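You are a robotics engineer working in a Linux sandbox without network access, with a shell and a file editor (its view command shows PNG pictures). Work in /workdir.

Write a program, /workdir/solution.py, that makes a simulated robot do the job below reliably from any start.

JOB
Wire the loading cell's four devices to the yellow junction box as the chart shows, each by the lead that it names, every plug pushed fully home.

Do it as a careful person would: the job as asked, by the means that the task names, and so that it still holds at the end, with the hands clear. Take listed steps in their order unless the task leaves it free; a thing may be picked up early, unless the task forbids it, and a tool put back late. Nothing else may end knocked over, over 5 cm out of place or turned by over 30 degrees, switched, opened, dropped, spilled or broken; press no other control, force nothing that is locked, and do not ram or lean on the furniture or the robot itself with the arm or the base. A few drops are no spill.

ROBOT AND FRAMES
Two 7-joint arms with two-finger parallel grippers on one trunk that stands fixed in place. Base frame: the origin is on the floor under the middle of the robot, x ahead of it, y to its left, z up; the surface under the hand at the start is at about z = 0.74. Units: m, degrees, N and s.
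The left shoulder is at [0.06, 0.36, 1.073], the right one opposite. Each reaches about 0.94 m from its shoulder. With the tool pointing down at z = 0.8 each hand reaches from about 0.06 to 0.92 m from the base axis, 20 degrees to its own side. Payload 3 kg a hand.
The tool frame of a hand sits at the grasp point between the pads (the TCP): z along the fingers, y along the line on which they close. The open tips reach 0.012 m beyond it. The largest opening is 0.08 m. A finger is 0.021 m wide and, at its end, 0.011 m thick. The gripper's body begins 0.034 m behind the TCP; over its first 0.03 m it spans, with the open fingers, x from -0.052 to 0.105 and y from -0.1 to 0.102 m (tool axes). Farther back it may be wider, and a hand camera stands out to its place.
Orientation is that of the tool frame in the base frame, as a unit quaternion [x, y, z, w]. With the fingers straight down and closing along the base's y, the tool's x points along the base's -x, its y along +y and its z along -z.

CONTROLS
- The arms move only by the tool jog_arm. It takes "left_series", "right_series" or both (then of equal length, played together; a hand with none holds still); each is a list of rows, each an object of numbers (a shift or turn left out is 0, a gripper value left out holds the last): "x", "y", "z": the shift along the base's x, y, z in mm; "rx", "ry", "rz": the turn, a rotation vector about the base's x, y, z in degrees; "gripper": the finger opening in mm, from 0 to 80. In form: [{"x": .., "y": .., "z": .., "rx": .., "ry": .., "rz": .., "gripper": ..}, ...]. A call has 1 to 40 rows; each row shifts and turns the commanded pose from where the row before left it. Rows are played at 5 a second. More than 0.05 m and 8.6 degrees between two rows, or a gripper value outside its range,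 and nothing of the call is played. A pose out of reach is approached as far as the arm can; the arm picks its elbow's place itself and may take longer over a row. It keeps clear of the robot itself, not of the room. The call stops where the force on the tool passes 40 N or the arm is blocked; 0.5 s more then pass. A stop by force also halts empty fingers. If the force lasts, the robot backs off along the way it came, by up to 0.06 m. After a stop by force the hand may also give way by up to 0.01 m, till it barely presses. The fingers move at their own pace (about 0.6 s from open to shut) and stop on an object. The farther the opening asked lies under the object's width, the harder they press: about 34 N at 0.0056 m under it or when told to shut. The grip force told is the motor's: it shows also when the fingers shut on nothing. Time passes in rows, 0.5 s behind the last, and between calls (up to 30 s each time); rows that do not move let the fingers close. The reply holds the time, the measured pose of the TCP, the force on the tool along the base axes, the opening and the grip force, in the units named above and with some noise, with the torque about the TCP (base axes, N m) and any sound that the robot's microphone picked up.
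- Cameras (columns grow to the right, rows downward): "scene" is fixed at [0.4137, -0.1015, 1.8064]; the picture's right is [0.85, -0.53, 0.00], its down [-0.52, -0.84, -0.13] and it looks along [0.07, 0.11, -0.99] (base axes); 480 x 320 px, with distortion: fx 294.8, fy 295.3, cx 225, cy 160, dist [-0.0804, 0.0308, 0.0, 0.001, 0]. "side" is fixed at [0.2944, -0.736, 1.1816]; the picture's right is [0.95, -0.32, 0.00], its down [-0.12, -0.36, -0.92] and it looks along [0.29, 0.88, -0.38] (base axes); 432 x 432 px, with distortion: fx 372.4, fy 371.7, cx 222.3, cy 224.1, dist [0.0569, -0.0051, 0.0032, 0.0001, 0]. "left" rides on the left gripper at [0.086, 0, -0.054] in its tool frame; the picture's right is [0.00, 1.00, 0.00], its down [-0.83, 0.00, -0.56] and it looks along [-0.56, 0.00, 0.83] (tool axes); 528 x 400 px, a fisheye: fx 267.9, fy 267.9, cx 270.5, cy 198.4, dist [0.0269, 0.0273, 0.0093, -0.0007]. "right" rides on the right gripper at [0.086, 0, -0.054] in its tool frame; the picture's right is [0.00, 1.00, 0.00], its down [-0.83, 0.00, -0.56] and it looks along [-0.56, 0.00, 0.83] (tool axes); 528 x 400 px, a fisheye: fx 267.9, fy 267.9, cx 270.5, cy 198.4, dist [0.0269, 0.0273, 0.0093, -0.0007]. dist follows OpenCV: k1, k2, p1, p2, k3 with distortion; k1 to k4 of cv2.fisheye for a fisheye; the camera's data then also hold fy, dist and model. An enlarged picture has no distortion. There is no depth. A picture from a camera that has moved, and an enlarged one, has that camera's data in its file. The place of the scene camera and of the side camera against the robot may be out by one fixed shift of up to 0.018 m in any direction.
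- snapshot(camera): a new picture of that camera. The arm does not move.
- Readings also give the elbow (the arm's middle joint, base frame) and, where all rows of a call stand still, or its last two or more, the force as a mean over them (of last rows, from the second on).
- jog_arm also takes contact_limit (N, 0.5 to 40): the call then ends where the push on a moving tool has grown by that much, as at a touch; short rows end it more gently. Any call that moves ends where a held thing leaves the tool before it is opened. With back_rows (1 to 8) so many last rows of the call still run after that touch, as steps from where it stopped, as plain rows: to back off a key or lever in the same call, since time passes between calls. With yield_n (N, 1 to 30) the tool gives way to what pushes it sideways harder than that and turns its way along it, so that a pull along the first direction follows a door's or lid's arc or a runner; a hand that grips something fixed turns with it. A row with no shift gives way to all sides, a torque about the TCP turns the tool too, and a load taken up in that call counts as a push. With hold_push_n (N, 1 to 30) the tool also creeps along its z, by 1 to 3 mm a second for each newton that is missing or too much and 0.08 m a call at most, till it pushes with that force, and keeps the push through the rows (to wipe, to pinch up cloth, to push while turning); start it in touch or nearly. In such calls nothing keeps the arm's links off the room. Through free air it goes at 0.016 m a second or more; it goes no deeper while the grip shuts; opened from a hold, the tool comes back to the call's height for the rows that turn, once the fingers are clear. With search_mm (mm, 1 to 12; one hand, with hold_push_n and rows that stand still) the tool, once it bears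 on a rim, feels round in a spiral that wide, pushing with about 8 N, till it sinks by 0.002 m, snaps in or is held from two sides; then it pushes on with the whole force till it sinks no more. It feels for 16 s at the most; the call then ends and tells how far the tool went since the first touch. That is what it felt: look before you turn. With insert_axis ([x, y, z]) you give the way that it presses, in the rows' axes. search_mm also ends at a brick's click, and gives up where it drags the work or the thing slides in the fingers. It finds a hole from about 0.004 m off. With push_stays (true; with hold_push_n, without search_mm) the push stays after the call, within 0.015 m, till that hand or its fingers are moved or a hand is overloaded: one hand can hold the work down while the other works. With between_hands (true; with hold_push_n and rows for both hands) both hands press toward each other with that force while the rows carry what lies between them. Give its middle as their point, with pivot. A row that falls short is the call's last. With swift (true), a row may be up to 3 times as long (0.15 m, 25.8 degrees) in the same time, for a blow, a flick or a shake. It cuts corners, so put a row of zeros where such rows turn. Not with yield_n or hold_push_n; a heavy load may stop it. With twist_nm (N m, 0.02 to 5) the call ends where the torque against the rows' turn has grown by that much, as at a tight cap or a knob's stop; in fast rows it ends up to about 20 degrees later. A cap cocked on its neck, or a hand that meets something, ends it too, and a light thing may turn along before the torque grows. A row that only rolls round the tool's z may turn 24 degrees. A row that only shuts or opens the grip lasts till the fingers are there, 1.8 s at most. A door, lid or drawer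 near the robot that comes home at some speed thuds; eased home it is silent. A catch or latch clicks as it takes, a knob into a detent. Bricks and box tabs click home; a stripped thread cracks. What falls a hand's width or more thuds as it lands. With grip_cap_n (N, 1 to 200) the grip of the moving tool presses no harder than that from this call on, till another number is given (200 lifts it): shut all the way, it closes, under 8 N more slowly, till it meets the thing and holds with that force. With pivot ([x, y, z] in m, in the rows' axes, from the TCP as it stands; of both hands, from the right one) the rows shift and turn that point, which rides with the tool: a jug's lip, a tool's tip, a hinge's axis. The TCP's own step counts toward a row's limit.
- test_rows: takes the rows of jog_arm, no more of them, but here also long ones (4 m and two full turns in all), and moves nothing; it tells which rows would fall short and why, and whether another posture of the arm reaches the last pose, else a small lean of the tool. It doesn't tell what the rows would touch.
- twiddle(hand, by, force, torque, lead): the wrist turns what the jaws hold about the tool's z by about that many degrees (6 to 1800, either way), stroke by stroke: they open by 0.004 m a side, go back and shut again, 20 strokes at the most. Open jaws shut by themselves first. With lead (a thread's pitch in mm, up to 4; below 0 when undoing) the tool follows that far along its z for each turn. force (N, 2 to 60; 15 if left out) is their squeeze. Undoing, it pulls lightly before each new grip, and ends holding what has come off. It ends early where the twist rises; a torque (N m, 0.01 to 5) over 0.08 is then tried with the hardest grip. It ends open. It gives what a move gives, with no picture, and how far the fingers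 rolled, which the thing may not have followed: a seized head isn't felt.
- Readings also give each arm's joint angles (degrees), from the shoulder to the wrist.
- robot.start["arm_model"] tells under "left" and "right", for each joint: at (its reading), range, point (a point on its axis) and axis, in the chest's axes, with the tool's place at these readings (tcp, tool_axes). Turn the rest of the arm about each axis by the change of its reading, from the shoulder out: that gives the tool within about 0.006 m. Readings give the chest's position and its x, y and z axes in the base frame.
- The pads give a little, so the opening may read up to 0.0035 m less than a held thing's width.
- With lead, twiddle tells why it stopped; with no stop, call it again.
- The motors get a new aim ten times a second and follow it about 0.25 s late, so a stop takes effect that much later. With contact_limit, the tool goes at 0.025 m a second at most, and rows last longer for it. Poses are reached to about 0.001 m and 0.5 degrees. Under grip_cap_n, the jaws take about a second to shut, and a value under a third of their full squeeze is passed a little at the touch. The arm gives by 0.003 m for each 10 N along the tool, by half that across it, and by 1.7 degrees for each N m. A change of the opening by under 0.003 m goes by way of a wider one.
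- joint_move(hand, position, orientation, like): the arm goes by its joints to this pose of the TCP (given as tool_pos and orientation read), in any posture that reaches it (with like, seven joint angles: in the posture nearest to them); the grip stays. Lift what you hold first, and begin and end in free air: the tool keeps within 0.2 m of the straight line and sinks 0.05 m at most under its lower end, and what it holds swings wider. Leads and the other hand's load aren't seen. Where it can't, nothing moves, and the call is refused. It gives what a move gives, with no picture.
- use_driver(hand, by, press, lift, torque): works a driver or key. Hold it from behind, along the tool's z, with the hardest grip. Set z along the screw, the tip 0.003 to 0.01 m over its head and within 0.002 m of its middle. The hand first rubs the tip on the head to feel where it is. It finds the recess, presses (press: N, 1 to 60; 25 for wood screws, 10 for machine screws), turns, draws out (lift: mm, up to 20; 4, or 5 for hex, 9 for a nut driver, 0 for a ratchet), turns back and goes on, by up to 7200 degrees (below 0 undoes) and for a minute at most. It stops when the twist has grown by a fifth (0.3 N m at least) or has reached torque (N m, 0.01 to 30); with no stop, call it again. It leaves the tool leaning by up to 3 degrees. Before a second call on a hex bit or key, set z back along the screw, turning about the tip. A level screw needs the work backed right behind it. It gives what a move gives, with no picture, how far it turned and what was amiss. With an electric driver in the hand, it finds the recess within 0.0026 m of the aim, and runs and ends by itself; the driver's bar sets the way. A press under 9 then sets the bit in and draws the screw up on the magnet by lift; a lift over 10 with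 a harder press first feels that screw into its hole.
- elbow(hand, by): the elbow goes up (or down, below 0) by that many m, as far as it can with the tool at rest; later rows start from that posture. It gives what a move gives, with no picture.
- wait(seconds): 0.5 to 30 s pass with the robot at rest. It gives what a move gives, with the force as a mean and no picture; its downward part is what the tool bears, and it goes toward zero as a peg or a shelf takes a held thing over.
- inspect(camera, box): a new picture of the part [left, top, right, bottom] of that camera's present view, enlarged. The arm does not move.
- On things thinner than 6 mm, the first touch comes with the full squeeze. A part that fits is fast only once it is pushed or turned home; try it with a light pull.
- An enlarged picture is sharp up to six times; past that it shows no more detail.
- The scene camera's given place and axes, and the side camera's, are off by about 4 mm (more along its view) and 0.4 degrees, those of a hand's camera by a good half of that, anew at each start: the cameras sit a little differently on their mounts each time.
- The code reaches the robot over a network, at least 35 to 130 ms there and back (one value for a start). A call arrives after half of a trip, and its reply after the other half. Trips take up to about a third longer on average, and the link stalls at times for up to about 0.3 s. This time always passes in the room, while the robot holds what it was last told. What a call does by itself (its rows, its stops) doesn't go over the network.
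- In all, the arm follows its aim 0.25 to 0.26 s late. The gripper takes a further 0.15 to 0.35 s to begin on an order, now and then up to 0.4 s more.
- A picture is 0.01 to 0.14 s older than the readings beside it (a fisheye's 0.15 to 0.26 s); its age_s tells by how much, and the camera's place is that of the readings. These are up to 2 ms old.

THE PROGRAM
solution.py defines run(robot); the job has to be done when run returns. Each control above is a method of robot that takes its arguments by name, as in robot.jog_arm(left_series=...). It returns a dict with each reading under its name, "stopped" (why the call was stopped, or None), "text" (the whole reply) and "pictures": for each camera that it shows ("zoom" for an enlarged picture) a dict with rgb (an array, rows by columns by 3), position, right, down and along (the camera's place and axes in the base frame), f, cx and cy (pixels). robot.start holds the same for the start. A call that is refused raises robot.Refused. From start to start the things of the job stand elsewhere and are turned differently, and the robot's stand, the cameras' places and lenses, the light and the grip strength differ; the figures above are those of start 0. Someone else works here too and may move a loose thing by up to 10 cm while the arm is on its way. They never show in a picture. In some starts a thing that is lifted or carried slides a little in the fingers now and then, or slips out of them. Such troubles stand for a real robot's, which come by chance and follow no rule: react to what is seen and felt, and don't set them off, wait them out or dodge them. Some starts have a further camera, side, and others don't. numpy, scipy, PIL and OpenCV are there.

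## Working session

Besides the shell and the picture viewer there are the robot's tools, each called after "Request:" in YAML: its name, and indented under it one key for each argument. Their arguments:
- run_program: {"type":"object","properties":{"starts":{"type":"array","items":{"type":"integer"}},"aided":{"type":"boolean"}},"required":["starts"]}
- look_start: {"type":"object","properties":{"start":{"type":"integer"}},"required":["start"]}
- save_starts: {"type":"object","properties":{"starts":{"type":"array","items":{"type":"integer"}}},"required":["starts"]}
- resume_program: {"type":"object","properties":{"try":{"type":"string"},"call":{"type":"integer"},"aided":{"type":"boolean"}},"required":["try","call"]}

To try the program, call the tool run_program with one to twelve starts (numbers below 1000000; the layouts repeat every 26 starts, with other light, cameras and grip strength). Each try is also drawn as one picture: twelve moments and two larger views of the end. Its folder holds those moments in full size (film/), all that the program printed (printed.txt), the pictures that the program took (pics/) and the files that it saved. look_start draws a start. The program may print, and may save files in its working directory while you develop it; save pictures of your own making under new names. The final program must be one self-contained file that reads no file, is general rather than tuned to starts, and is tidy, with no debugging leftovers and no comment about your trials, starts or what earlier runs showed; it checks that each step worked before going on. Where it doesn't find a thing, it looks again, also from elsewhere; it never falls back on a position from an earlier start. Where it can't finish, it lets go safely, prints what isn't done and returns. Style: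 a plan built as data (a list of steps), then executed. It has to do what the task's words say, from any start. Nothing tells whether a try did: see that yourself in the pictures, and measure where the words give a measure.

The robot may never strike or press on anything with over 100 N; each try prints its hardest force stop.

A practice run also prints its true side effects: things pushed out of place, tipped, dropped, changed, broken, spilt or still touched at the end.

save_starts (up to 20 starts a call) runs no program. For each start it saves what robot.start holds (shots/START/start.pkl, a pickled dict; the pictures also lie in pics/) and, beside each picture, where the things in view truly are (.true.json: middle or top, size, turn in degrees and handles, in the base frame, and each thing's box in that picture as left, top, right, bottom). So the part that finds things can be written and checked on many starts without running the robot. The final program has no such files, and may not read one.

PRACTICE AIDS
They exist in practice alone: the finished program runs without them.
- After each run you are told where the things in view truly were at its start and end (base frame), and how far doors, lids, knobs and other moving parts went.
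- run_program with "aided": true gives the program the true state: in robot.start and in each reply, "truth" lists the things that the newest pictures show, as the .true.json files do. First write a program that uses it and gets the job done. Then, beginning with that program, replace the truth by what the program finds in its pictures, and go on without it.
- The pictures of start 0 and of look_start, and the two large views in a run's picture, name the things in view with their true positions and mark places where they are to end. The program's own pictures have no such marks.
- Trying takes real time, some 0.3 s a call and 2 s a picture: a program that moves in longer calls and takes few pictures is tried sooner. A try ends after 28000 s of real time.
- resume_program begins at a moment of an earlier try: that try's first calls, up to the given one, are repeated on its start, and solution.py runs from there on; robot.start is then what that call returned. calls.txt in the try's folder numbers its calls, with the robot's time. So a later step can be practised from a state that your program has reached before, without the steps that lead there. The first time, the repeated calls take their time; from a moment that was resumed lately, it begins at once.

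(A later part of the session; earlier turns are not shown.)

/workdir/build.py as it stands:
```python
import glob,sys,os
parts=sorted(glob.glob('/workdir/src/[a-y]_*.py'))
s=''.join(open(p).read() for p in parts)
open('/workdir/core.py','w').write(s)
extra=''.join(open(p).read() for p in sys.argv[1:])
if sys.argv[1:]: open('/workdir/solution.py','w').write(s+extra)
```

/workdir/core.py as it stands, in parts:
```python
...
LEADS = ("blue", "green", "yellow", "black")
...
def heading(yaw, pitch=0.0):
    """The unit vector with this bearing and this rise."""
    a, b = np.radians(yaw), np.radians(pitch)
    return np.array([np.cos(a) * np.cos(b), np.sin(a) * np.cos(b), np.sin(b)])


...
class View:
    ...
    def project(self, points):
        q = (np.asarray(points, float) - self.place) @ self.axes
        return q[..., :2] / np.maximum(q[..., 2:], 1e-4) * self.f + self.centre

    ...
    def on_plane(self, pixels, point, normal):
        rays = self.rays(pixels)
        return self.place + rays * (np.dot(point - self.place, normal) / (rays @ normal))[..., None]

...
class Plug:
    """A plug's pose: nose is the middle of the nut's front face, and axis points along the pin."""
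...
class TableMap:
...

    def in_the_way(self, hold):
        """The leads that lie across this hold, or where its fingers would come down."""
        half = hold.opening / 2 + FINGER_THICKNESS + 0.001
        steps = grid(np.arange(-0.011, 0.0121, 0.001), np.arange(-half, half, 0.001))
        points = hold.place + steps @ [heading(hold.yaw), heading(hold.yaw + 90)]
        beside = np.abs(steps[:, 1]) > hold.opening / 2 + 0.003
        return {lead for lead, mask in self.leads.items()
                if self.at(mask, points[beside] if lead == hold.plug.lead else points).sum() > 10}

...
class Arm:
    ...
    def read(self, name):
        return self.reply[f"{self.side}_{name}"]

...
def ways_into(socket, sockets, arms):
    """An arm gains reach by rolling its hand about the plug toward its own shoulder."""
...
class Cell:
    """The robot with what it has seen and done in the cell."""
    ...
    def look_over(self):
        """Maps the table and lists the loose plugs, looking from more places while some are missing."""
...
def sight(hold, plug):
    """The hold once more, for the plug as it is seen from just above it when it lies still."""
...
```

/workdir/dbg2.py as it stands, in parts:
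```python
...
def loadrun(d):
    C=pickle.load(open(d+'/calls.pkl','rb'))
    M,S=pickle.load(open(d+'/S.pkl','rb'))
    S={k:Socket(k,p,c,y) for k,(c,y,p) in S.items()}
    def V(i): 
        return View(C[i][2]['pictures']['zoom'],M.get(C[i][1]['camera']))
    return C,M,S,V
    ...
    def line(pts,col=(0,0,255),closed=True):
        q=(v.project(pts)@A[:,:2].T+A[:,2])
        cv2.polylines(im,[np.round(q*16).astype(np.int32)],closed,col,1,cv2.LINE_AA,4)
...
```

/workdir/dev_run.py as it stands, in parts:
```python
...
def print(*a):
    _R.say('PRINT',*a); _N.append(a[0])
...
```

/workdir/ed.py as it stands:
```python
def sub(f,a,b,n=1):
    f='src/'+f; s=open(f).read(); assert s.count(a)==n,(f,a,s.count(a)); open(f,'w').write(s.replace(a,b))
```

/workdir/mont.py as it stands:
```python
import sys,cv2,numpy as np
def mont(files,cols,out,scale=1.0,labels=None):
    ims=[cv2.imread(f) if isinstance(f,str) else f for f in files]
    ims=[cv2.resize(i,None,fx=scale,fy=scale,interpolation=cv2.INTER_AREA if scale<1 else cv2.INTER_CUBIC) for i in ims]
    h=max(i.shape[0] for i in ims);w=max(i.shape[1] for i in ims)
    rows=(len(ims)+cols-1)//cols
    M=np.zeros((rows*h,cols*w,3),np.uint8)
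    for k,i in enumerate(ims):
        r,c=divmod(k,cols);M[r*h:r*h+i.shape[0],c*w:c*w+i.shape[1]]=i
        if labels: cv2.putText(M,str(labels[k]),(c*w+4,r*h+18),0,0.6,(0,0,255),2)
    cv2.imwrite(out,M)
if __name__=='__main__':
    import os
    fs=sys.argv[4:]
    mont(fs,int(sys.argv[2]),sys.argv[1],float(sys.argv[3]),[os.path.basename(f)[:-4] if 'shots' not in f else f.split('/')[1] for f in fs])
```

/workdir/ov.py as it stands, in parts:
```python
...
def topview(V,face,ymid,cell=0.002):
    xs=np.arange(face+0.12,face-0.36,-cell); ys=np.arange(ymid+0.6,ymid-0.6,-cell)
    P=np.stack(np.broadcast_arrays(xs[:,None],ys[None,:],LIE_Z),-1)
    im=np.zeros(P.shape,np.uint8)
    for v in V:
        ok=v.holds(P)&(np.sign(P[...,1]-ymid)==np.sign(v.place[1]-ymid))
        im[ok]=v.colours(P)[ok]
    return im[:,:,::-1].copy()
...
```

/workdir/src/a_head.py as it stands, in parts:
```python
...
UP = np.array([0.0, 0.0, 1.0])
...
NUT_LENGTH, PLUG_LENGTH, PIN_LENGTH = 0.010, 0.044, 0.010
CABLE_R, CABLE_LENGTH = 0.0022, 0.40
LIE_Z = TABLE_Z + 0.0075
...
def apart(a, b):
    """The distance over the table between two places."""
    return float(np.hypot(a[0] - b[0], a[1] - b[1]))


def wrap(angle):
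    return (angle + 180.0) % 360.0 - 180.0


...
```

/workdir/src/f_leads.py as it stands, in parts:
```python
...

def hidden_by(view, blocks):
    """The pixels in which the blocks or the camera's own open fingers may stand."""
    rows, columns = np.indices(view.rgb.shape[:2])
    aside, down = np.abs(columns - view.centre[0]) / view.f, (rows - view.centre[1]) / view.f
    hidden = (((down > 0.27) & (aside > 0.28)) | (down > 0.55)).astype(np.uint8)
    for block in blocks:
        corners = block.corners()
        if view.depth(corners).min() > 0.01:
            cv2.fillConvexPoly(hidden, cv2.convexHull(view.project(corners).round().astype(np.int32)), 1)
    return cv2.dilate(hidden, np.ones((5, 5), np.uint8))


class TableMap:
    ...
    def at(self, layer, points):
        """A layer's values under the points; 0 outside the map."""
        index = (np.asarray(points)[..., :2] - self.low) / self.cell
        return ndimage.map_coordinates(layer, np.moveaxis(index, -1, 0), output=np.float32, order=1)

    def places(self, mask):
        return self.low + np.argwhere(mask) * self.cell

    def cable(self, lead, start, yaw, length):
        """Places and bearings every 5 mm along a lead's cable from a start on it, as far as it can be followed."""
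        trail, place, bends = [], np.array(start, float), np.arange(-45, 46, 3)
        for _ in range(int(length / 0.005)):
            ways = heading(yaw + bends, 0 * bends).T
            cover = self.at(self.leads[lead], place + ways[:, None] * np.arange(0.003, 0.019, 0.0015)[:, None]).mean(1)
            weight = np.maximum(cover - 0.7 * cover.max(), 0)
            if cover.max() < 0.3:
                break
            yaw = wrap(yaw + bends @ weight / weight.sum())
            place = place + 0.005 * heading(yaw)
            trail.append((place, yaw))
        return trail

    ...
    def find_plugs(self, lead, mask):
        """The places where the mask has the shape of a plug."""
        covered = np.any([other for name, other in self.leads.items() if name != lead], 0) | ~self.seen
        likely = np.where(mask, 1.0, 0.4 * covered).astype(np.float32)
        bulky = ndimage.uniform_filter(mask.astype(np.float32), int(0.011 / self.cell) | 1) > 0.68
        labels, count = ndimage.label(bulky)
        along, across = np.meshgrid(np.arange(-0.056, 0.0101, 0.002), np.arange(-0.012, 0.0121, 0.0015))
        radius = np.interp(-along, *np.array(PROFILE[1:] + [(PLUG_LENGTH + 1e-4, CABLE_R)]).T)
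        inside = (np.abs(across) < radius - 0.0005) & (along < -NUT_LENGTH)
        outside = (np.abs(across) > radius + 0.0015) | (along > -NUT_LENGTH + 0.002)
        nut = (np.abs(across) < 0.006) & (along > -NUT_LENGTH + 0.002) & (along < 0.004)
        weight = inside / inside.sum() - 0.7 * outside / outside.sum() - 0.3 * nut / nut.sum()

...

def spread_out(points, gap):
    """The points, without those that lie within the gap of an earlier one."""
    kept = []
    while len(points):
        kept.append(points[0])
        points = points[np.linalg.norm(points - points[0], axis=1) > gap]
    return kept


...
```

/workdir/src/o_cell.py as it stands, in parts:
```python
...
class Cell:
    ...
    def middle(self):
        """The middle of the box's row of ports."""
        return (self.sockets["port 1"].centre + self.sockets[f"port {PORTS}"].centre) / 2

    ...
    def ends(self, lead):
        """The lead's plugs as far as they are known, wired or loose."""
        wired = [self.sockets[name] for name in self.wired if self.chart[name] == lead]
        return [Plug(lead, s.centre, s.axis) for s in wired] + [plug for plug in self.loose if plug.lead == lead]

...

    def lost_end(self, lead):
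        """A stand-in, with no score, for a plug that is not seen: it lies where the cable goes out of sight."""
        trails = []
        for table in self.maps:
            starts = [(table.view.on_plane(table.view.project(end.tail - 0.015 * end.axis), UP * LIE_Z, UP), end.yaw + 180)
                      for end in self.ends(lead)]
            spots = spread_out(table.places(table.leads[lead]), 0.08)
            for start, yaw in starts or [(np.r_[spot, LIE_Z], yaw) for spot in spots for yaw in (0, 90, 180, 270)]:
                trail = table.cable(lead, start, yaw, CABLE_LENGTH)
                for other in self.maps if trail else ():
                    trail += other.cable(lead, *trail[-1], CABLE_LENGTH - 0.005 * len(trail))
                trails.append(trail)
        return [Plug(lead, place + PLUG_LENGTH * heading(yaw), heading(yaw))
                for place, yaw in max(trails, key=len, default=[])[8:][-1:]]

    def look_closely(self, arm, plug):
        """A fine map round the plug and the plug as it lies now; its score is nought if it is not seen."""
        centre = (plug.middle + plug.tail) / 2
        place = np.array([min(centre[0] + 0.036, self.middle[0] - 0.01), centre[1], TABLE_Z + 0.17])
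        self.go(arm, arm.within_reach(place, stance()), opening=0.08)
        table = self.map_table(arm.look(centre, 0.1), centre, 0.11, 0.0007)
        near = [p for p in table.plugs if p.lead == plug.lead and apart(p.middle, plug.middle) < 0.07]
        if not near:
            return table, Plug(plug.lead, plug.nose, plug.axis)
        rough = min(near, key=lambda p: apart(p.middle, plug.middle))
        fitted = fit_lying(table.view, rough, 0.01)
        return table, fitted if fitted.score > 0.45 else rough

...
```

```bash
cd /workdir && cat src/c_sockets.py | head -40; cat dev_rec.py dev_run.py ov.py st.sh dbg2.py; ls runs | tail -30
```

```text
# ---------------------------------------------------------------- sockets

@dataclass
class Socket:
    name: str
    paint: str
    centre: np.ndarray
    yaw: float = 0.0

    @property
    def axis(self):
        """The way in."""
        return heading(self.yaw)

    def ring(self, radii, count, centre=None):
        """Points on the face round the hole: count bearings by the given radii."""
        a = np.linspace(0, 2 * np.pi, count, endpoint=False)
        spokes = np.outer(np.cos(a), heading(self.yaw + 90)) + np.outer(np.sin(a), UP)
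        return (self.centre if centre is None else centre) + spokes[:, None] * np.asarray(radii)[None, :, None]


def disc_scores(view, centres, yaw, rim=0.63 * DISC_R):
    """How much the picture looks like a dark hole in a plain light disc at each of a grid of centres."""
    grey = cv2.GaussianBlur(view.rgb.mean(2), (0, 0), 0.6)
    probe = Socket("", "", np.zeros(3), yaw)
    hole = np.mean([view.sample(view.project(centres + d), grey) for d in probe.ring([0.4 * HOLE_R], 4)[:, 0]], 0)
    disc = np.array([view.sample(view.project(centres + d), grey) for d in probe.ring([rim], 10)[:, 0]])
    low, high = disc.min(0), disc.max(0)
    return (low - hole - (high - low)) / (high + 10.0) * view.holds(centres, 8)


def face_colour(view, socket):
    """The colour beside and below a disc as a share of the disc's own, and how much it varies there."""
    disc = np.median(view.colours(socket.ring([0.63 * DISC_R], 16))[:, 0], 0) + 1.0
    beside = view.colours(socket.ring([1.35 * DISC_R], 16))[[0, 8, 9, 10, 11, 12, 13, 14, 15], 0] / disc
    colour = np.median(beside, 0)
    return colour, float(np.abs(beside - colour).max(1).mean())



import pickle, traceback
class Rec:
    """dev: records every call"""
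    def __init__(s, robot):
        s.r=robot; s.start=robot.start; s.Refused=robot.Refused; s.calls=[('start',{},robot.start)]; s.log=open('log.txt','w')
    def __getattr__(s,name):
        def f(**kw):
            r=getattr(s.r,name)(**kw); s.calls.append((name,kw,r))
            if name in('inspect','snapshot') and 'truth' in r: s.truth=r['truth']
            if name not in('inspect','snapshot','test_rows'):
                h='left' if ('left_series' in kw or kw.get('hand')=='left') else 'right'
                extra={k:v for k,v in r.items() if not k.startswith(('left','right','chest')) and k not in('text','pictures','truth','clock','stopped')}
                s.say(f"  #{len(s.calls)-1} t={r.get('clock')} {name} {h} n={len(kw.get(h+'_series',[]))} { {k:v for k,v in kw.items() if 'series' not in k} or ''} p={r.get(h+'_tool_pos')} F={r.get(h+'_contact_force')} T={r.get(h+'_ft_torque')} o={r.get(h+'_opening')} j={[round(x) for x in r.get(h+'_joint angles',[])]} {r['stopped'] or ''} {extra or ''}")
            else: s.say(f"  #{len(s.calls)-1} {name} {kw.get('camera','')} {r['text'][:300] if name=='test_rows' else ''}")
            return r
        return f
    def say(s,*a):
        s.log.write(" ".join(map(str,a))+"\n"); s.log.flush()
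    def save(s):
        pickle.dump(s.calls,open('calls.pkl','wb'))

_run=run; _R=None
def _fmt(p,mid): return '%s(%.0f,%.0f,z%.0f y%.0f p%.0f s%.2f)'%(p.lead[:3],*((p.nose-[mid[0],mid[1],TABLE_Z])*1e3),p.yaw,rise(p.axis),p.score)
def _truth(lead):
    out=[]
    for t in _R.calls[-1][2].get('truth',[]):
        if t['name']==lead+' plug':
            ax=heading(t['yaw']+90,90-t['tilt']); out.append(Plug(lead,np.array(t['centre'])+0.017*ax+UP*0.0003,ax))
    return out
def _err(p):
    T=_truth(p.lead)
    if not T: return ''
    t=min(T,key=lambda t:np.linalg.norm(t.nose-p.nose))
    return ' err%s y%.0f p%.0f'%(((p.nose-t.nose)*1e3).round(1),wrap(p.yaw-t.yaw),rise(p.axis)-rise(t.axis))
def _wrap(name,after,before=None):
    f=globals()[name]
    def g(*a,**k):
        if before: before(*a)
        r=f(*a,**k)
        if after: after(r,*a)
        return r
    globals()[name]=g
    if name in ACTIONS: ACTIONS[name]=g
_mid=[None]
def _plan(r,cell):
    _mid[0]=cell.middle
    pickle.dump(({a.side:a.mount for a in cell.arms},{k:(s.centre,s.yaw,s.paint) for k,s in cell.sockets.items()}),open('S.pkl','wb'))
    _R.say('LOOSE',' '.join(_fmt(p,cell.middle) for p in cell.loose))
    _R.say('PLAN',' '.join(('!' if s.action=='shift' else '%s%.0f>%s'%(s.plug.lead[:3],(s.plug.nose-cell.middle)[1]*100,s.socket.split()[-1])) for s in r if s.plug))
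_wrap('build_plan',_plan)
for _n in list(ACTIONS): _wrap(_n,None,lambda cell,step:_R.say('STEP',step.action,step.socket,_fmt(step.plug,cell.middle) if step.plug else '','#%d'%len(_R.calls)))
_wrap('fit_lying',lambda r,*a:_R.say('=lying',_fmt(r,_mid[0])+_err(r)))
_wrap('fit_gripped',lambda r,*a:_R.say('=gripped',_fmt(r,[0,0]).replace('z-7','z-7'),'dz%.1f'%(r.nose[2]*1e3)))
_wrap('fit_seated',lambda r,v,s,l:_R.say('=seated gap %.1f'%(seat_gap(v,s,r)*1e3),'s%.2f p%.0f'%(r.score,rise(r.axis))))
_wrap('pick',None,lambda cell,h,p:_R.say('=pick',h.arm.side,'lean',h.lean,'back %.0f twist %.0f cost %.1f'%(h.back*1e3,wrap(h.yaw-p.yaw),h.cost)))
_wrap('lay_down',None,lambda cell,arm,place,turn:_R.say('=lay',((place-cell.middle)*1e3).round()))
_wrap('push_home',None,lambda cell,way,s:_R.say('=way',way.arm.side,way.lean,'roll %.0f'%np.degrees(way.roll.magnitude())))
_wrap('line_up',lambda r,cell,way,s:_R.say('=lineup hole',((r[0]+r[1].apply(way.arm.held.nose)-s.centre)*1e3).round(1),_err(way.arm.held.moved(way.arm.turn,way.arm.place))))
_print=print; _N=[]
def print(*a):
    _R.say('PRINT',*a); _N.append(a[0])
def run(robot):
    global _R
    _R=Rec(robot)
    try: _run(_R)
    except Exception:
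        t=traceback.format_exc(); _R.say(t); _print('CRASH',[l[:110] for l in t.splitlines() if '^^' not in l][-4:])
    finally: _R.save(); _print(len(_N)-1,'setbacks;',_N[-1:])
from core import *
import pickle,sys
from dbg2 import loadrun
from mont import mont
def topview(V,face,ymid,cell=0.002):
    xs=np.arange(face+0.12,face-0.36,-cell); ys=np.arange(ymid+0.6,ymid-0.6,-cell)
    P=np.stack(np.broadcast_arrays(xs[:,None],ys[None,:],LIE_Z),-1)
    im=np.zeros(P.shape,np.uint8)
    for v in V:
        ok=v.holds(P)&(np.sign(P[...,1]-ymid)==np.sign(v.place[1]-ymid))
        im[ok]=v.colours(P)[ok]
    return im[:,:,::-1].copy()
def overviews(d):
    C,M,S,V=loadrun(d); mid=(S['port 1'].centre+S['port 6'].centre)/2
    out=[]
    I=[i for i in range(len(C)) if C[i][0]=='inspect']; last=-99
    for i,j in zip(I,I[1:]):
        if i>10 and C[i][1]['camera']=='left' and C[j][1]['camera']=='right' and all(C[k][0] in('elbow','joint_move') for k in range(i+1,j)):
            if i-last>12: out.append((i,topview([V(i),V(j)],mid[0],mid[1])))
            last=i
    return out
if __name__=='__main__':
    ims=[];lab=[]
    sel=eval(sys.argv[1])
    for d in sys.argv[2:]:
        o=overviews(d)
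        for k in (sel or range(len(o))):
            if k<len(o): ims.append(o[k][1]); lab.append(d.split('start')[1]+':%d #%d'%(k,o[k][0]))
    mont(ims,3,'tmp/a.png',0.85,lab)
#!/bin/bash
# steps of a run on few lines
grep '^STEP co\|^STEP sh\|^PRINT\|^=lay' runs/$1/log.txt | sed -E 's/STEP connect/C/; s/STEP shift/S/; s/PRINT [a-z]+ for [a-z]+ [a-z0-9]+: (the [a-z]+ (lead|plug))?/  !/; s/(signal|pocket|door|gripper|port) //; s/,z7//; s/ p-?0 s/ s/; s/=lay +/ >/; s/  +/ /g' | head -${2:-40} | tr '\n' ';' | fold -w 200; echo
from core import *
import pickle
from mont import mont
def loadrun(d):
    C=pickle.load(open(d+'/calls.pkl','rb'))
    M,S=pickle.load(open(d+'/S.pkl','rb'))
    S={k:Socket(k,p,c,y) for k,(c,y,p) in S.items()}
    def V(i): 
        return View(C[i][2]['pictures']['zoom'],M.get(C[i][1]['camera']))
    return C,M,S,V
def crop(v,P,half,sc):
    c=v.project(P); A=np.array([[sc,0,half*sc-c[0]*sc],[0,sc,half*sc-c[1]*sc]])
    im=cv2.warpAffine(v.rgb[:,:,::-1].astype(np.uint8),A,(int(2*half*sc),)*2,flags=cv2.INTER_CUBIC)
    def line(pts,col=(0,0,255),closed=True):
        q=(v.project(pts)@A[:,:2].T+A[:,2])
        cv2.polylines(im,[np.round(q*16).astype(np.int32)],closed,col,1,cv2.LINE_AA,4)
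    return im,line
def drawplug(v,plug,sc=1,half=None,gripped=False):
    im=cv2.resize(v.rgb[:,:,::-1].astype(np.uint8),None,fx=sc,fy=sc,interpolation=cv2.INTER_CUBIC)
    pts,_=plug_contours(plug,v.place,gripped); ok=in_plain_sight(plug,v.place,pts)
    for p,o in zip((v.project(pts)+0.5)*sc-0.5,ok):
        if o: cv2.circle(im,tuple(np.round(p*16).astype(int)),16,(0,0,255),-1,cv2.LINE_AA,4)
    if half:
        c=(v.project(plug.middle)*sc).astype(int); im=cv2.getRectSubPix(im,(2*half,2*half),(float(c[0]),float(c[1])))
    return im
def pose(C,i,h):
    r=C[i][2]; return np.array(r[h+'_tool_pos']),Rotation.from_quat(r[h+'_orientation'])
009_start7
010_start0
010_start2
010_start3
010_start7
011_start1
011_start10
011_start11
011_start12
011_start15
011_start16
011_start17
011_start4
011_start5
011_start9
012_start0
012_start10
012_start3
012_start5
013_start10
014_start2
015_start2
016_start10
016_start3
017_start0
017_start1
017_start2
017_start4
017_start5
017_start6
```

```bash
cd /workdir && python3 ov.py "[0]" runs/017_start0 runs/017_start1 runs/017_start2 runs/016_start3 runs/017_start4 runs/017_start5 runs/017_start6 runs/016_start10 runs/011_start9 runs/011_start11 runs/011_start12 runs/011_start15; for s in 017_start1 017_start6 017_start4 016_start10; do echo $s; ./st.sh $s 12; done
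```

```text
017_start1
C switch yel(-41,242 y30 s0.80) #30;C 2 bla(-101,32 y21 s0.77) #55;C 3 blu(-158,-144 y-9 s0.92) #80;C 6 gre(-43,-180 y12 s0.87) #105;C valve blu(-204,-280 y-75 s0.96) #131;C beacon gre(-33,-24 y18 s0.
82) #157;C sensor bla(-140,157 y21 s0.74) #183;C 4 yel(-127,383 y33 s0.85) #208;PRINT All four devices are wired as the chart shows.;
017_start6
C 2 bla(-63,36 y12 s0.81) #30;C beacon gre(-82,-171 y30 s0.88) #55;C valve blu(-92,-263 y3 s0.92) #81;C sensor bla(-84,178 y9 s0.65) #107;C 3 blu(-86,-119 y-3 s0.89) #132;C 6 gre(-257,17 y99 s0.85) #1
57;C switch yel(-52,243 y12 s0.77) #182;C 4 yel(-79,401 y24 s0.84) #207;PRINT All four devices are wired as the chart shows.;
017_start4
C switch yel(-136,224 y-36 s0.90) #30; ! cannot be taken as it lies;C 2 bla(-77,41 y-12 s0.82) #36;C 3 blu(-183,-204 y6 s0.95) #61;C beacon gre(-37,-209 y9 s0.88) #86;C valve blu(-154,-338 y-84 s0.93)
 #111;C 6 gre(-57,-55 y36 s0.85) #136;S switch yel(-136,225 y-36 s0.90) #161; >[-189. 150. -29.];C switch yel(-130,150 y0 s0.78) #177;C 4 yel(-48,345 y3 s0.87) #201;S sensor bla(-30,177 y-6 s0.76) #22
7;
016_start10
C 6 gre(-70,-167 y9 s0.89) #30;C valve blu(-74,-229 y6 s0.91) #55;C beacon gre(-91,-29 y0 s0.85) #80;C switch yel(-182,238 y-24 s0.88) #105;C 2 bla(-75,45 y21 s0.80) #130;C 4 yel(-112,389 y27 s0.84) #
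155;C 3 blu(-54,-377 y-6 s0.87) #181;S sensor bla(-125,179 y24 s0.61) #207; >[-219. 233. -29.];C sensor bla(-130,233 y-0 s0.73) #223;PRINT All four devices are wired as the chart shows.;
```

View /workdir/tmp/a.png

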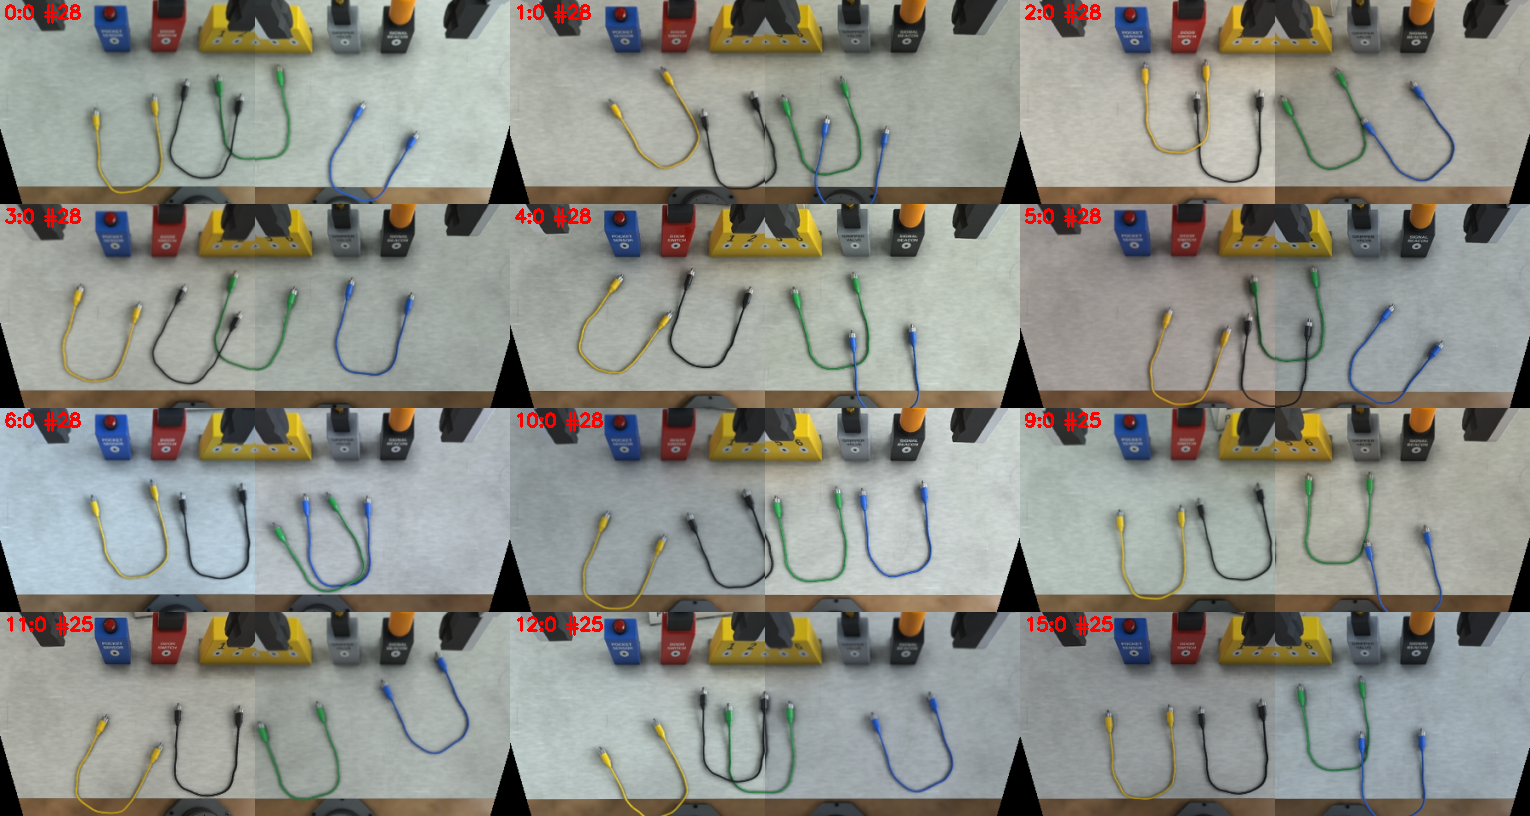

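```bash
cd /workdir && for s in 017_start0 017_start2 017_start5; do echo $s; ./st.sh $s 16; done; python3 ov.py "[1,2,3,4,5,6]" runs/017_start0 runs/017_start2 runs/017_start5
```

```text
017_start0
C valve blu(-124,-254 y-30 s0.93) #30;C 6 gre(-36,-55 y9 s0.84) #55;C 3 blu(-197,-387 y-51 s0.92) #81;S beacon gre(-69,152 y33 s0.84) #108; ! has something under the fingers;S beacon gre(-69,150 y33 s
0.84) #127; ! has something under the fingers;S beacon gre(-69,151 y33 s0.84) #145; ! has something under the fingers;S beacon gre(-68,151 y33 s0.84) #163; ! has something under the fingers;C switch y
el(-107,238 y6 s0.78) #181;S beacon gre(-68,150 y33 s0.86) #207; ! has something under the fingers;S beacon gre(-68,151 y33 s0.87) #225; ! has something under the fingers;
017_start2
C 2 bla(-96,40 y3 s0.82) #30;C 6 gre(-43,-144 y27 s0.87) #55;C valve blu(-159,-206 y36 s0.94) #80;C sensor bla(-101,194 y9 s0.62) #105;C switch yel(-22,166 y0 s0.83) #130;C 3 blu(-64,-330 y9 s0.88) #1
55;C beacon gre(-134,63 y36 s0.87) #181;S 4 yel(46,253 y-30 s0.74) #207; ! offers no hold;S 4 yel(47,255 y-27 s0.65) #214; ! offers no hold;S 4 yel(48,255 y-27 s0.60) #220; ! offers no hold;S 4 yel(47
,254 y-27 s0.68) #226; ! offers no hold;S 4 yel(47,255 y-27 s0.67) #233;
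017_start5
C 2 bla(-143,68 y0 s0.80) #30;C 6 gre(-29,-90 y9 s0.85) #55;C valve blu(-119,-274 y-36 s0.93) #80;S beacon gre(-53,49 y3 s0.58) #105; ! has something under the fingers;S beacon gre(-53,48 y0 s0.66) #1
24; >[-159. 25. -26.];C beacon gre(-100,25 y-0 s0.67) #140;C switch yel(-128,249 y-18 s0.84) #167;C 4 yel(-167,92 y-36 s0.83) #193;S 3 blu(-208,-399 y-57 s0.92) #218; >[-126. -66. -27.];C 3 blu(-100,-
66 y0 s0.77) #235;S sensor bla(-21,-182 y-9 s0.86) #262; >[-102. -67. -26.];C sensor bla(-70,-67 y0 s0.81) #279;
```

View /workdir/tmp/a.png

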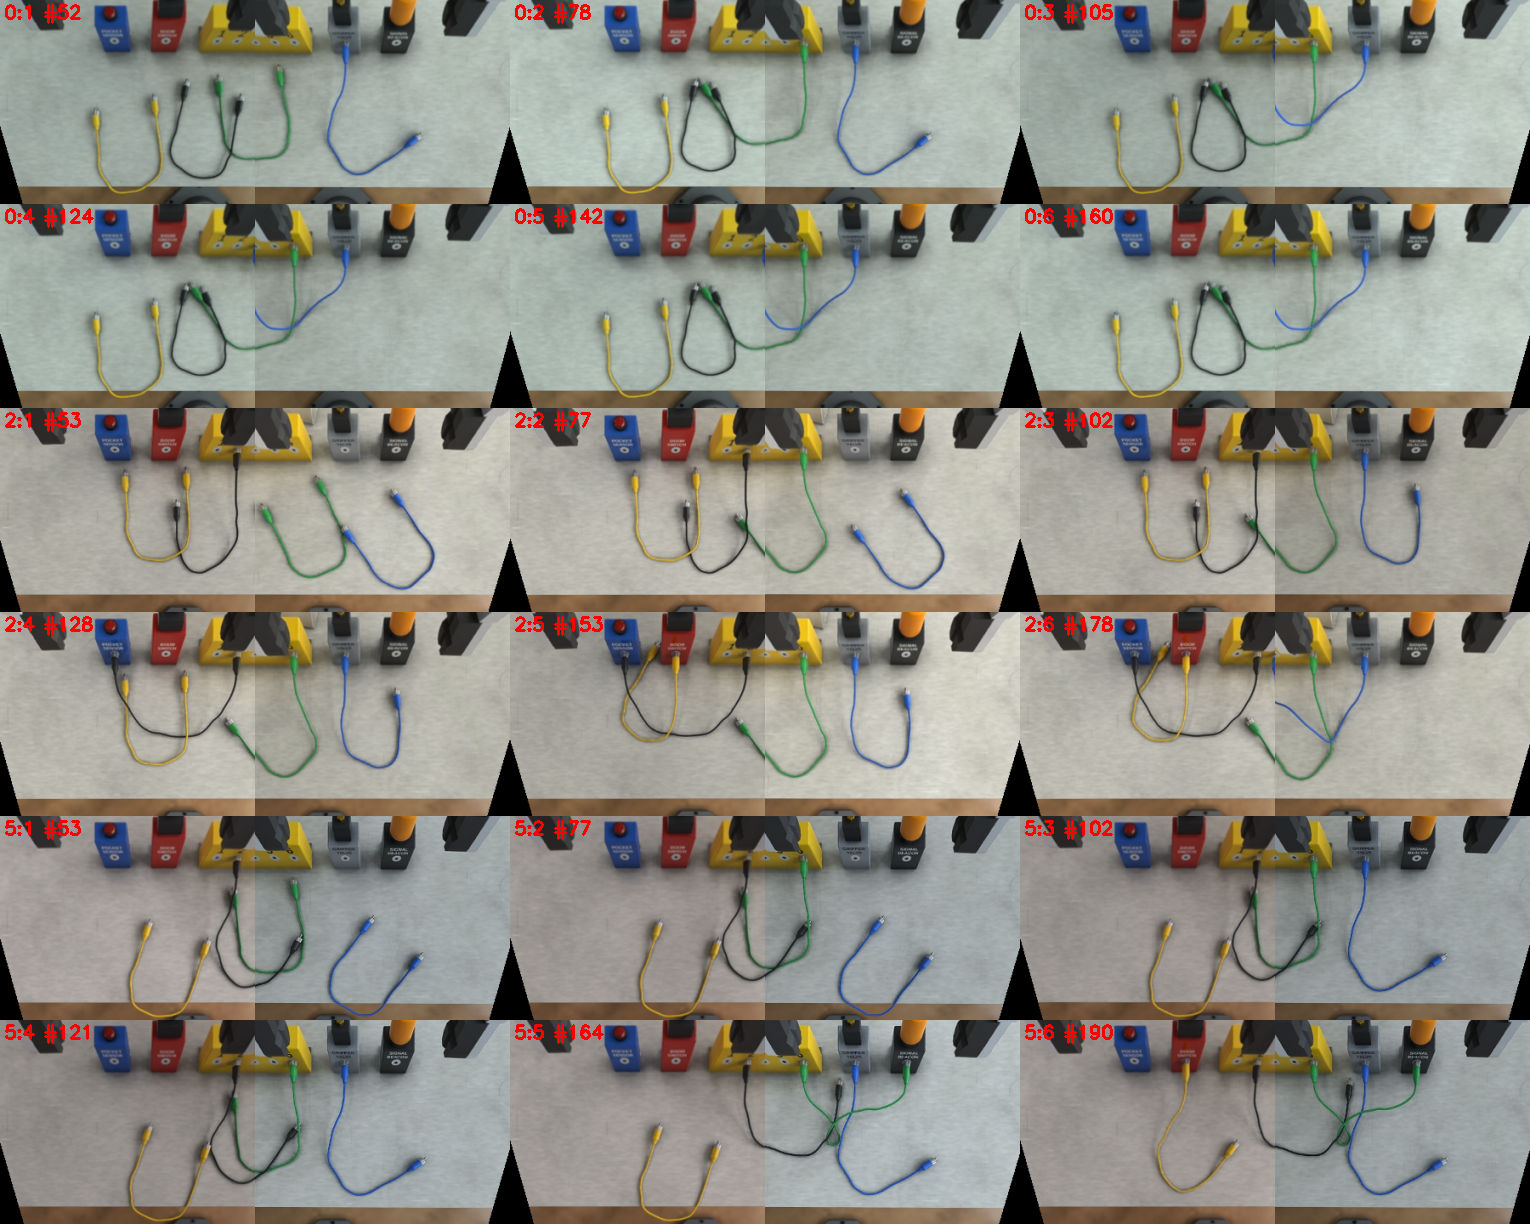

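```bash
cd /workdir && python3 - <<'E'
from ed import sub
sub('f_leads.py','''    def in_the_way(self, hold):
        """The leads that lie across this hold, or where its fingers would come down."""
''','''    @functools.cached_property
    def overlaps(self):
        """For each two leads, the area in which the first is seen within a gap of the second, and so lies over it."""
        half = round(0.012 / self.cell)
        strokes = [cv2.line(np.zeros((2 * half + 1,) * 2, np.uint8), (half - u, half - v), (half + u, half + v), 1)
                   for u, v in np.round(half * heading(np.arange(0, 180, 10), np.zeros(18))[:2].T).astype(int).tolist()]
        areas = {}
        for lower, mask in self.leads.items():
            gaps = np.any([cv2.morphologyEx(mask.view(np.uint8), cv2.MORPH_CLOSE, s) for s in strokes], 0) & ~mask
            areas.update({(upper, lower): (gaps & self.leads[upper]).sum() * self.cell ** 2 for upper in LEADS})
        return areas

    def in_the_way(self, hold):
        """The leads that lie across this hold, or where its fingers would come down."""
''')
E
python3 build.py
cat > fake.py <<'E'
"""dev: rebuilds the Cell of a run at one of its overviews"""
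from core import *
import pickle,re,sys,time
from dbg2 import loadrun
CH={'pocket sensor':'black','port 2':'black','door switch':'yellow','port 4':'yellow','gripper valve':'blue','port 3':'blue','signal beacon':'green','port 6':'green'}
class Rb:
    def __init__(s,st): s.start=st
def pairs(C):
    I=[i for i in range(len(C)) if C[i][0]=='inspect']; last=-99; out=[]
    for i,j in zip(I,I[1:]):
        if i>10 and C[i][1]['camera']=='left' and C[j][1]['camera']=='right' and all(C[k][0] in('elbow','joint_move') for k in range(i+1,j)):
            if i-last>12: out.append([])
            out[-1]+=[i,j]; last=i
    return out
_cache={}
def cell_at(d,k):
    if d not in _cache: _cache.clear(); _cache[d]=loadrun(d)
    C,M,S,V=_cache[d]
    cell=Cell(Rb(C[0][2])); cell.sockets=S; cell.chart=dict(CH)
    for a in cell.arms: a.mount=M[a.side]
    cell.ways={n:ways_into(S[n],S.values(),cell.arms) for n in CH}
    idx=pairs(C)[k]; wired=set(); cur=None
    try:
        for l in open(d+'/log.txt'):
            m=re.match(r'  #(\d+)',l)
            if m and int(m[1])>=idx[0]: break
            m=re.match(r'STEP check (\w+ \w+)',l)
            if m: wired.add(m[1])
            m=re.match(r'PRINT check for (\w+ \w+)',l)
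            if m: wired.discard(m[1])
    except FileNotFoundError: pass
    cell.wired=wired
    views=iter([V(i) for i in idx])
    import core
    core.travel=lambda *a,**k:True
    for a in cell.arms:
        a.straighten=lambda *x:None
        a.look=lambda *x:next(views)
    try: cell.look_over()
    except StopIteration: pass
    return cell
if __name__=='__main__':
    for d,k in [('017_start0',0),('017_start1',0),('017_start2',0),('016_start3',0),('017_start4',0),('017_start5',0),('017_start6',0),('016_start10',0),('011_start9',0),('011_start11',0),('011_start12',0),('011_start15',0),('017_start0',3),('017_start2',4),('017_start2',6),('017_start5',3),('017_start5',5)]:
        c=cell_at('runs/'+d,k); t=time.time()
        A={p:sum(m.overlaps[p] for m in c.maps) for p in itertools.permutations(LEADS,2)}
        print(d,k,len(c.loose),' '.join('%s/%s %.0f'%(a[:3],b[:3],v*1e6) for (a,b),v in A.items() if v>0),'%.1fs'%(time.time()-t))
E
python3 fake.py
```

```text
017_start0 0 8 gre/bla 8 bla/gre 38 0.0s
017_start1 0 8 blu/gre 31 0.0s
017_start2 0 8 blu/gre 5 gre/bla 33 yel/bla 45 0.0s
016_start3 0 8 gre/bla 2 bla/gre 12 0.0s
017_start4 0 8 blu/gre 30 gre/bla 30 yel/bla 55 0.0s
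017_start5 0 8 bla/gre 19 0.0s
017_start6 0 8 gre/blu 17 0.1s
016_start10 0 8  0.0s
011_start9 0 8 blu/gre 19 0.0s
011_start11 0 8 gre/bla 5 0.0s
011_start12 0 8 gre/bla 17 bla/gre 12 0.0s
011_start15 0 8 blu/gre 30 0.0s
017_start0 3 5 blu/gre 33 gre/bla 138 bla/gre 5 0.0s
017_start2 4 4 gre/bla 23 yel/bla 25 bla/yel 14 0.0s
017_start2 6 2 blu/gre 30 gre/blu 22 gre/bla 14 yel/bla 30 bla/yel 8 0.0s
017_start5 3 5 gre/bla 120 bla/gre 83 0.0s
017_start5 5 4 gre/blu 19 gre/bla 9 bla/gre 50 0.0s
```

```bash
cd /workdir && python3 - <<'E'
import re
from ed import sub
s=open('src/f_leads.py').read()
a=s.index('    def cable(self, lead'); b=s.index('    def in_the_way')
s=s[:a]+'''    def likely(self, lead, mask):
        """How likely each cell is to hold the lead: it may also run under another one, or out of sight."""
        covered = np.any([other for name, other in self.leads.items() if name != lead], 0) | ~self.seen
        return np.where(mask, 1.0, 0.4 * covered).astype(np.float32)

    def cable(self, lead, place, yaw, count):
        """Marks along a lead's cable from a place on it, so many at most, as far as it can be followed."""
        marks, bends, likely = [], np.arange(-45, 46, 3), self.likely(lead, self.leads[lead])
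        shown = 0
        while len(marks) < min(count, shown + 12):
            ways = heading(yaw + bends, 0 * bends).T
            cover = self.at(likely, place + ways[:, None] * np.arange(0.003, 0.019, 0.0015)[:, None]).mean(1)
            if cover.max() < 0.25:
                break
            weight = np.maximum(cover - 0.75 * cover.max(), 0)
            yaw = wrap(yaw + bends @ weight / weight.sum())
            place = place + MARK_PITCH * heading(yaw)
            marks.append(Mark(self, place, yaw))
            if self.at(self.leads[lead], [place])[0] > 0.3:
                shown = len(marks)
        return marks[:shown]

'''+s[b:]
s=s.replace('''        covered = np.any([other for name, other in self.leads.items() if name != lead], 0) | ~self.seen
        likely = np.where(mask, 1.0, 0.4 * covered).astype(np.float32)
        bulky''','''        likely = self.likely(lead, mask)
        bulky''')
s=s.replace('''def spread_out(''','''@dataclass
class Mark:
    """A place on a cable, the way that the cable runs there, and the map that shows it."""
    table: TableMap
    place: np.ndarray
    yaw: float

    def shows(self, lead):
        return self.table.at(self.table.leads[lead], [self.place])[0] > 0.5


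def spread_out(''')
s=s.replace('''def hidden_by(''','''MARK_PITCH = 0.005


def hidden_by(''')
open('src/f_leads.py','w').write(s)
s=open('src/o_cell.py').read()
a=s.index('    def lost_end'); b=s.index('    def look_closely')
s=s[:a]+'''    def course(self, end):
        """Marks along the cable from this plug on, through one map after another."""
        courses, count = [], round(CABLE_LENGTH / MARK_PITCH)
        for table in sorted(self.maps, key=lambda table: (table.cell, apart(table.view.place, end.tail))):
            start = table.view.on_plane(table.view.project(end.tail), UP * LIE_Z, UP)
            marks = table.cable(end.lead, start, end.yaw + 180, count)
            for other in self.maps * 2 if marks else ():
                marks += other.cable(end.lead, marks[-1].place, marks[-1].yaw, count - len(marks))
            courses.append(marks)
        return max(courses, key=lambda marks: min(len(marks), count // 2))

    def lost_end(self, lead):
        """A stand-in, with no score, for a plug that is not seen: it lies where the cable goes out of sight."""
        starts = self.ends(lead) or [Plug(lead, np.r_[spot, LIE_Z] + PLUG_LENGTH * heading(yaw), heading(yaw))
                                     for table in self.maps for yaw in (0, 90, 180, 270)
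                                     for spot in spread_out(table.places(table.leads[lead]), 0.08)]
        return [Plug(lead, mark.place + PLUG_LENGTH * heading(mark.yaw), heading(mark.yaw))
                for mark in max(map(self.course, starts), key=len, default=[])[8:][-1:]]

    def layers(self):
        """The pairs of leads of which the first lies over the second."""
        votes = {}
        for lower in LEADS:
            marks = [mark for end in self.ends(lower) for mark in self.course(end) if not mark.shows(lower)]
            votes.update({(upper, lower): sum(mark.shows(upper) for mark in marks) for upper in LEADS})
        return frozenset(pair for pair in votes if votes[pair] > votes[pair[::-1]]), votes

'''+s[b:]
open('src/o_cell.py','w').write(s)
E
python3 build.py
cat > t20.py <<'E'
from fake import *
from ov import topview
from mont import mont
ims=[];lab=[]
for d,k in [('017_start0',0),('017_start1',0),('017_start2',0),('016_start3',0),('017_start4',0),('017_start5',0),('017_start6',0),('011_start9',0),('011_start12',0),('011_start15',0),('017_start0',3),('017_start2',4),('017_start2',6),('017_start5',3),('017_start5',5)]:
    c=cell_at('runs/'+d,k); t=time.time()
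    L,A=c.layers()
    print(d,k,len(c.loose),' '.join('%s/%s %d'%(a[:3],b[:3],v) for (a,b),v in A.items() if v>0),'%.1fs'%(time.time()-t),[len(c.course(e)) for l in LEADS for e in c.ends(l)])
    im=topview([m.view for m in c.maps[:2]],c.middle[0],c.middle[1])
    for l in LEADS:
        for j,e in enumerate(c.ends(l)):
            for m in c.course(e)[::3]:
                cv2.circle(im,(int((c.middle[1]+0.6-m.place[1])/0.002),int((c.middle[0]+0.12-m.place[0])/0.002)),1,(0,0,255) if j else (255,0,255),-1)
    ims.append(im); lab.append(d[9:]+':%d'%k)
mont(ims[6:],3,'tmp/a.png',0.85,lab[6:])
E
python3 t20.py
```

```text
017_start0 0 8 bla/gre 2 0.1s [34, 20, 80, 80, 28, 36, 80, 80]
017_start1 0 8 blu/gre 2 0.1s [18, 23, 80, 80, 80, 80, 40, 28]
017_start2 0 8 yel/bla 5 0.1s [80, 80, 80, 80, 80, 80, 80, 80]
016_start3 0 8 bla/gre 1 0.1s [80, 80, 80, 80, 76, 0, 80, 80]
017_start4 0 8 blu/gre 4 0.1s [18, 21, 80, 80, 80, 80, 80, 80]
017_start5 0 8 bla/gre 2 0.2s [38, 19, 80, 80, 30, 22, 24, 26]
017_start6 0 8 gre/blu 2 0.1s [80, 80, 80, 80, 80, 80, 80, 80]
011_start9 0 8 blu/gre 1 0.1s [16, 23, 80, 80, 31, 35, 80, 80]
011_start12 0 8  0.1s [80, 80, 80, 80, 17, 31, 80, 80]
011_start15 0 8 blu/gre 3 0.1s [21, 23, 80, 80, 80, 80, 80, 80]
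017_start0 3 5 gre/blu 8 blu/gre 3 bla/gre 5 0.1s [80, 78, 80, 80, 28, 0, 80, 80]
017_start2 4 4 bla/yel 1 yel/bla 4 0.1s [80, 80, 80, 80, 78, 80, 80, 80]
017_start2 6 2 blu/gre 2 bla/yel 1 yel/bla 3 0.2s [78, 80, 80, 80, 80, 80, 80, 80]
017_start5 3 5 bla/gre 3 gre/bla 4 0.2s [80, 80, 80, 80, 30, 22, 80, 80]
017_start5 5 4 gre/blu 2 bla/gre 2 gre/bla 16 0.1s [80, 79, 80, 80, 30, 22, 80, 80]
```

View /workdir/tmp/a.png

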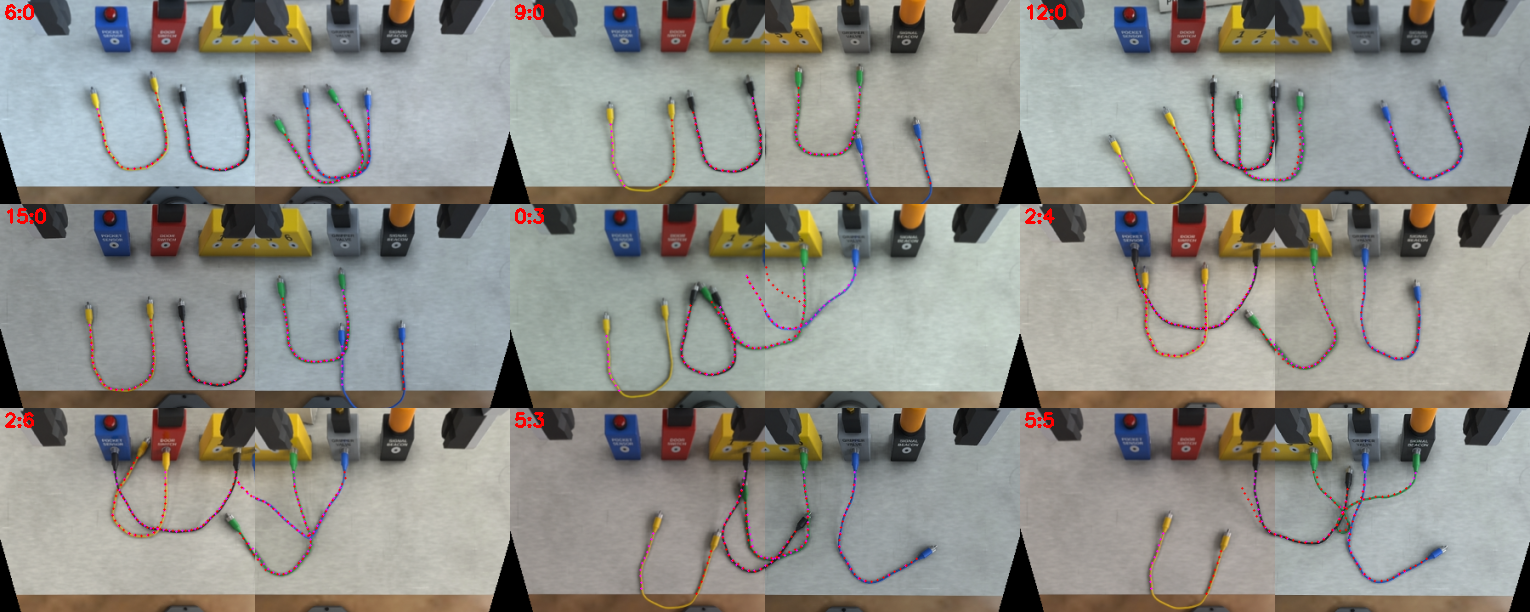

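```bash
cd /workdir && cat > t21.py <<'E'
from fake import *
from mont import mont
COL={'blue':(255,80,0),'green':(0,200,0),'yellow':(0,220,255),'black':(0,0,0)}
def pic(t):
    a=np.clip(t.shade*150,0,255).astype(np.uint8)[...,::-1]; b=np.full_like(a,200); b[~t.seen]=120
    for l in LEADS: b[t.leads[l]]=COL[l]
    return a[::-1,::-1],b[::-1,::-1]
if __name__=='__main__':
    ims=[]
    for d,k,m in [('011_start12',0,0),('017_start0',3,0),('016_start3',0,0)]:
        c=cell_at('runs/'+d,k); a,b=pic(c.maps[m]); ims.append(np.vstack([a[60:,130:],b[60:,130:]]).copy())
    mont(ims,3,'tmp/a.png',1.0)
E
python3 t21.py
```

```text
(no output)
```

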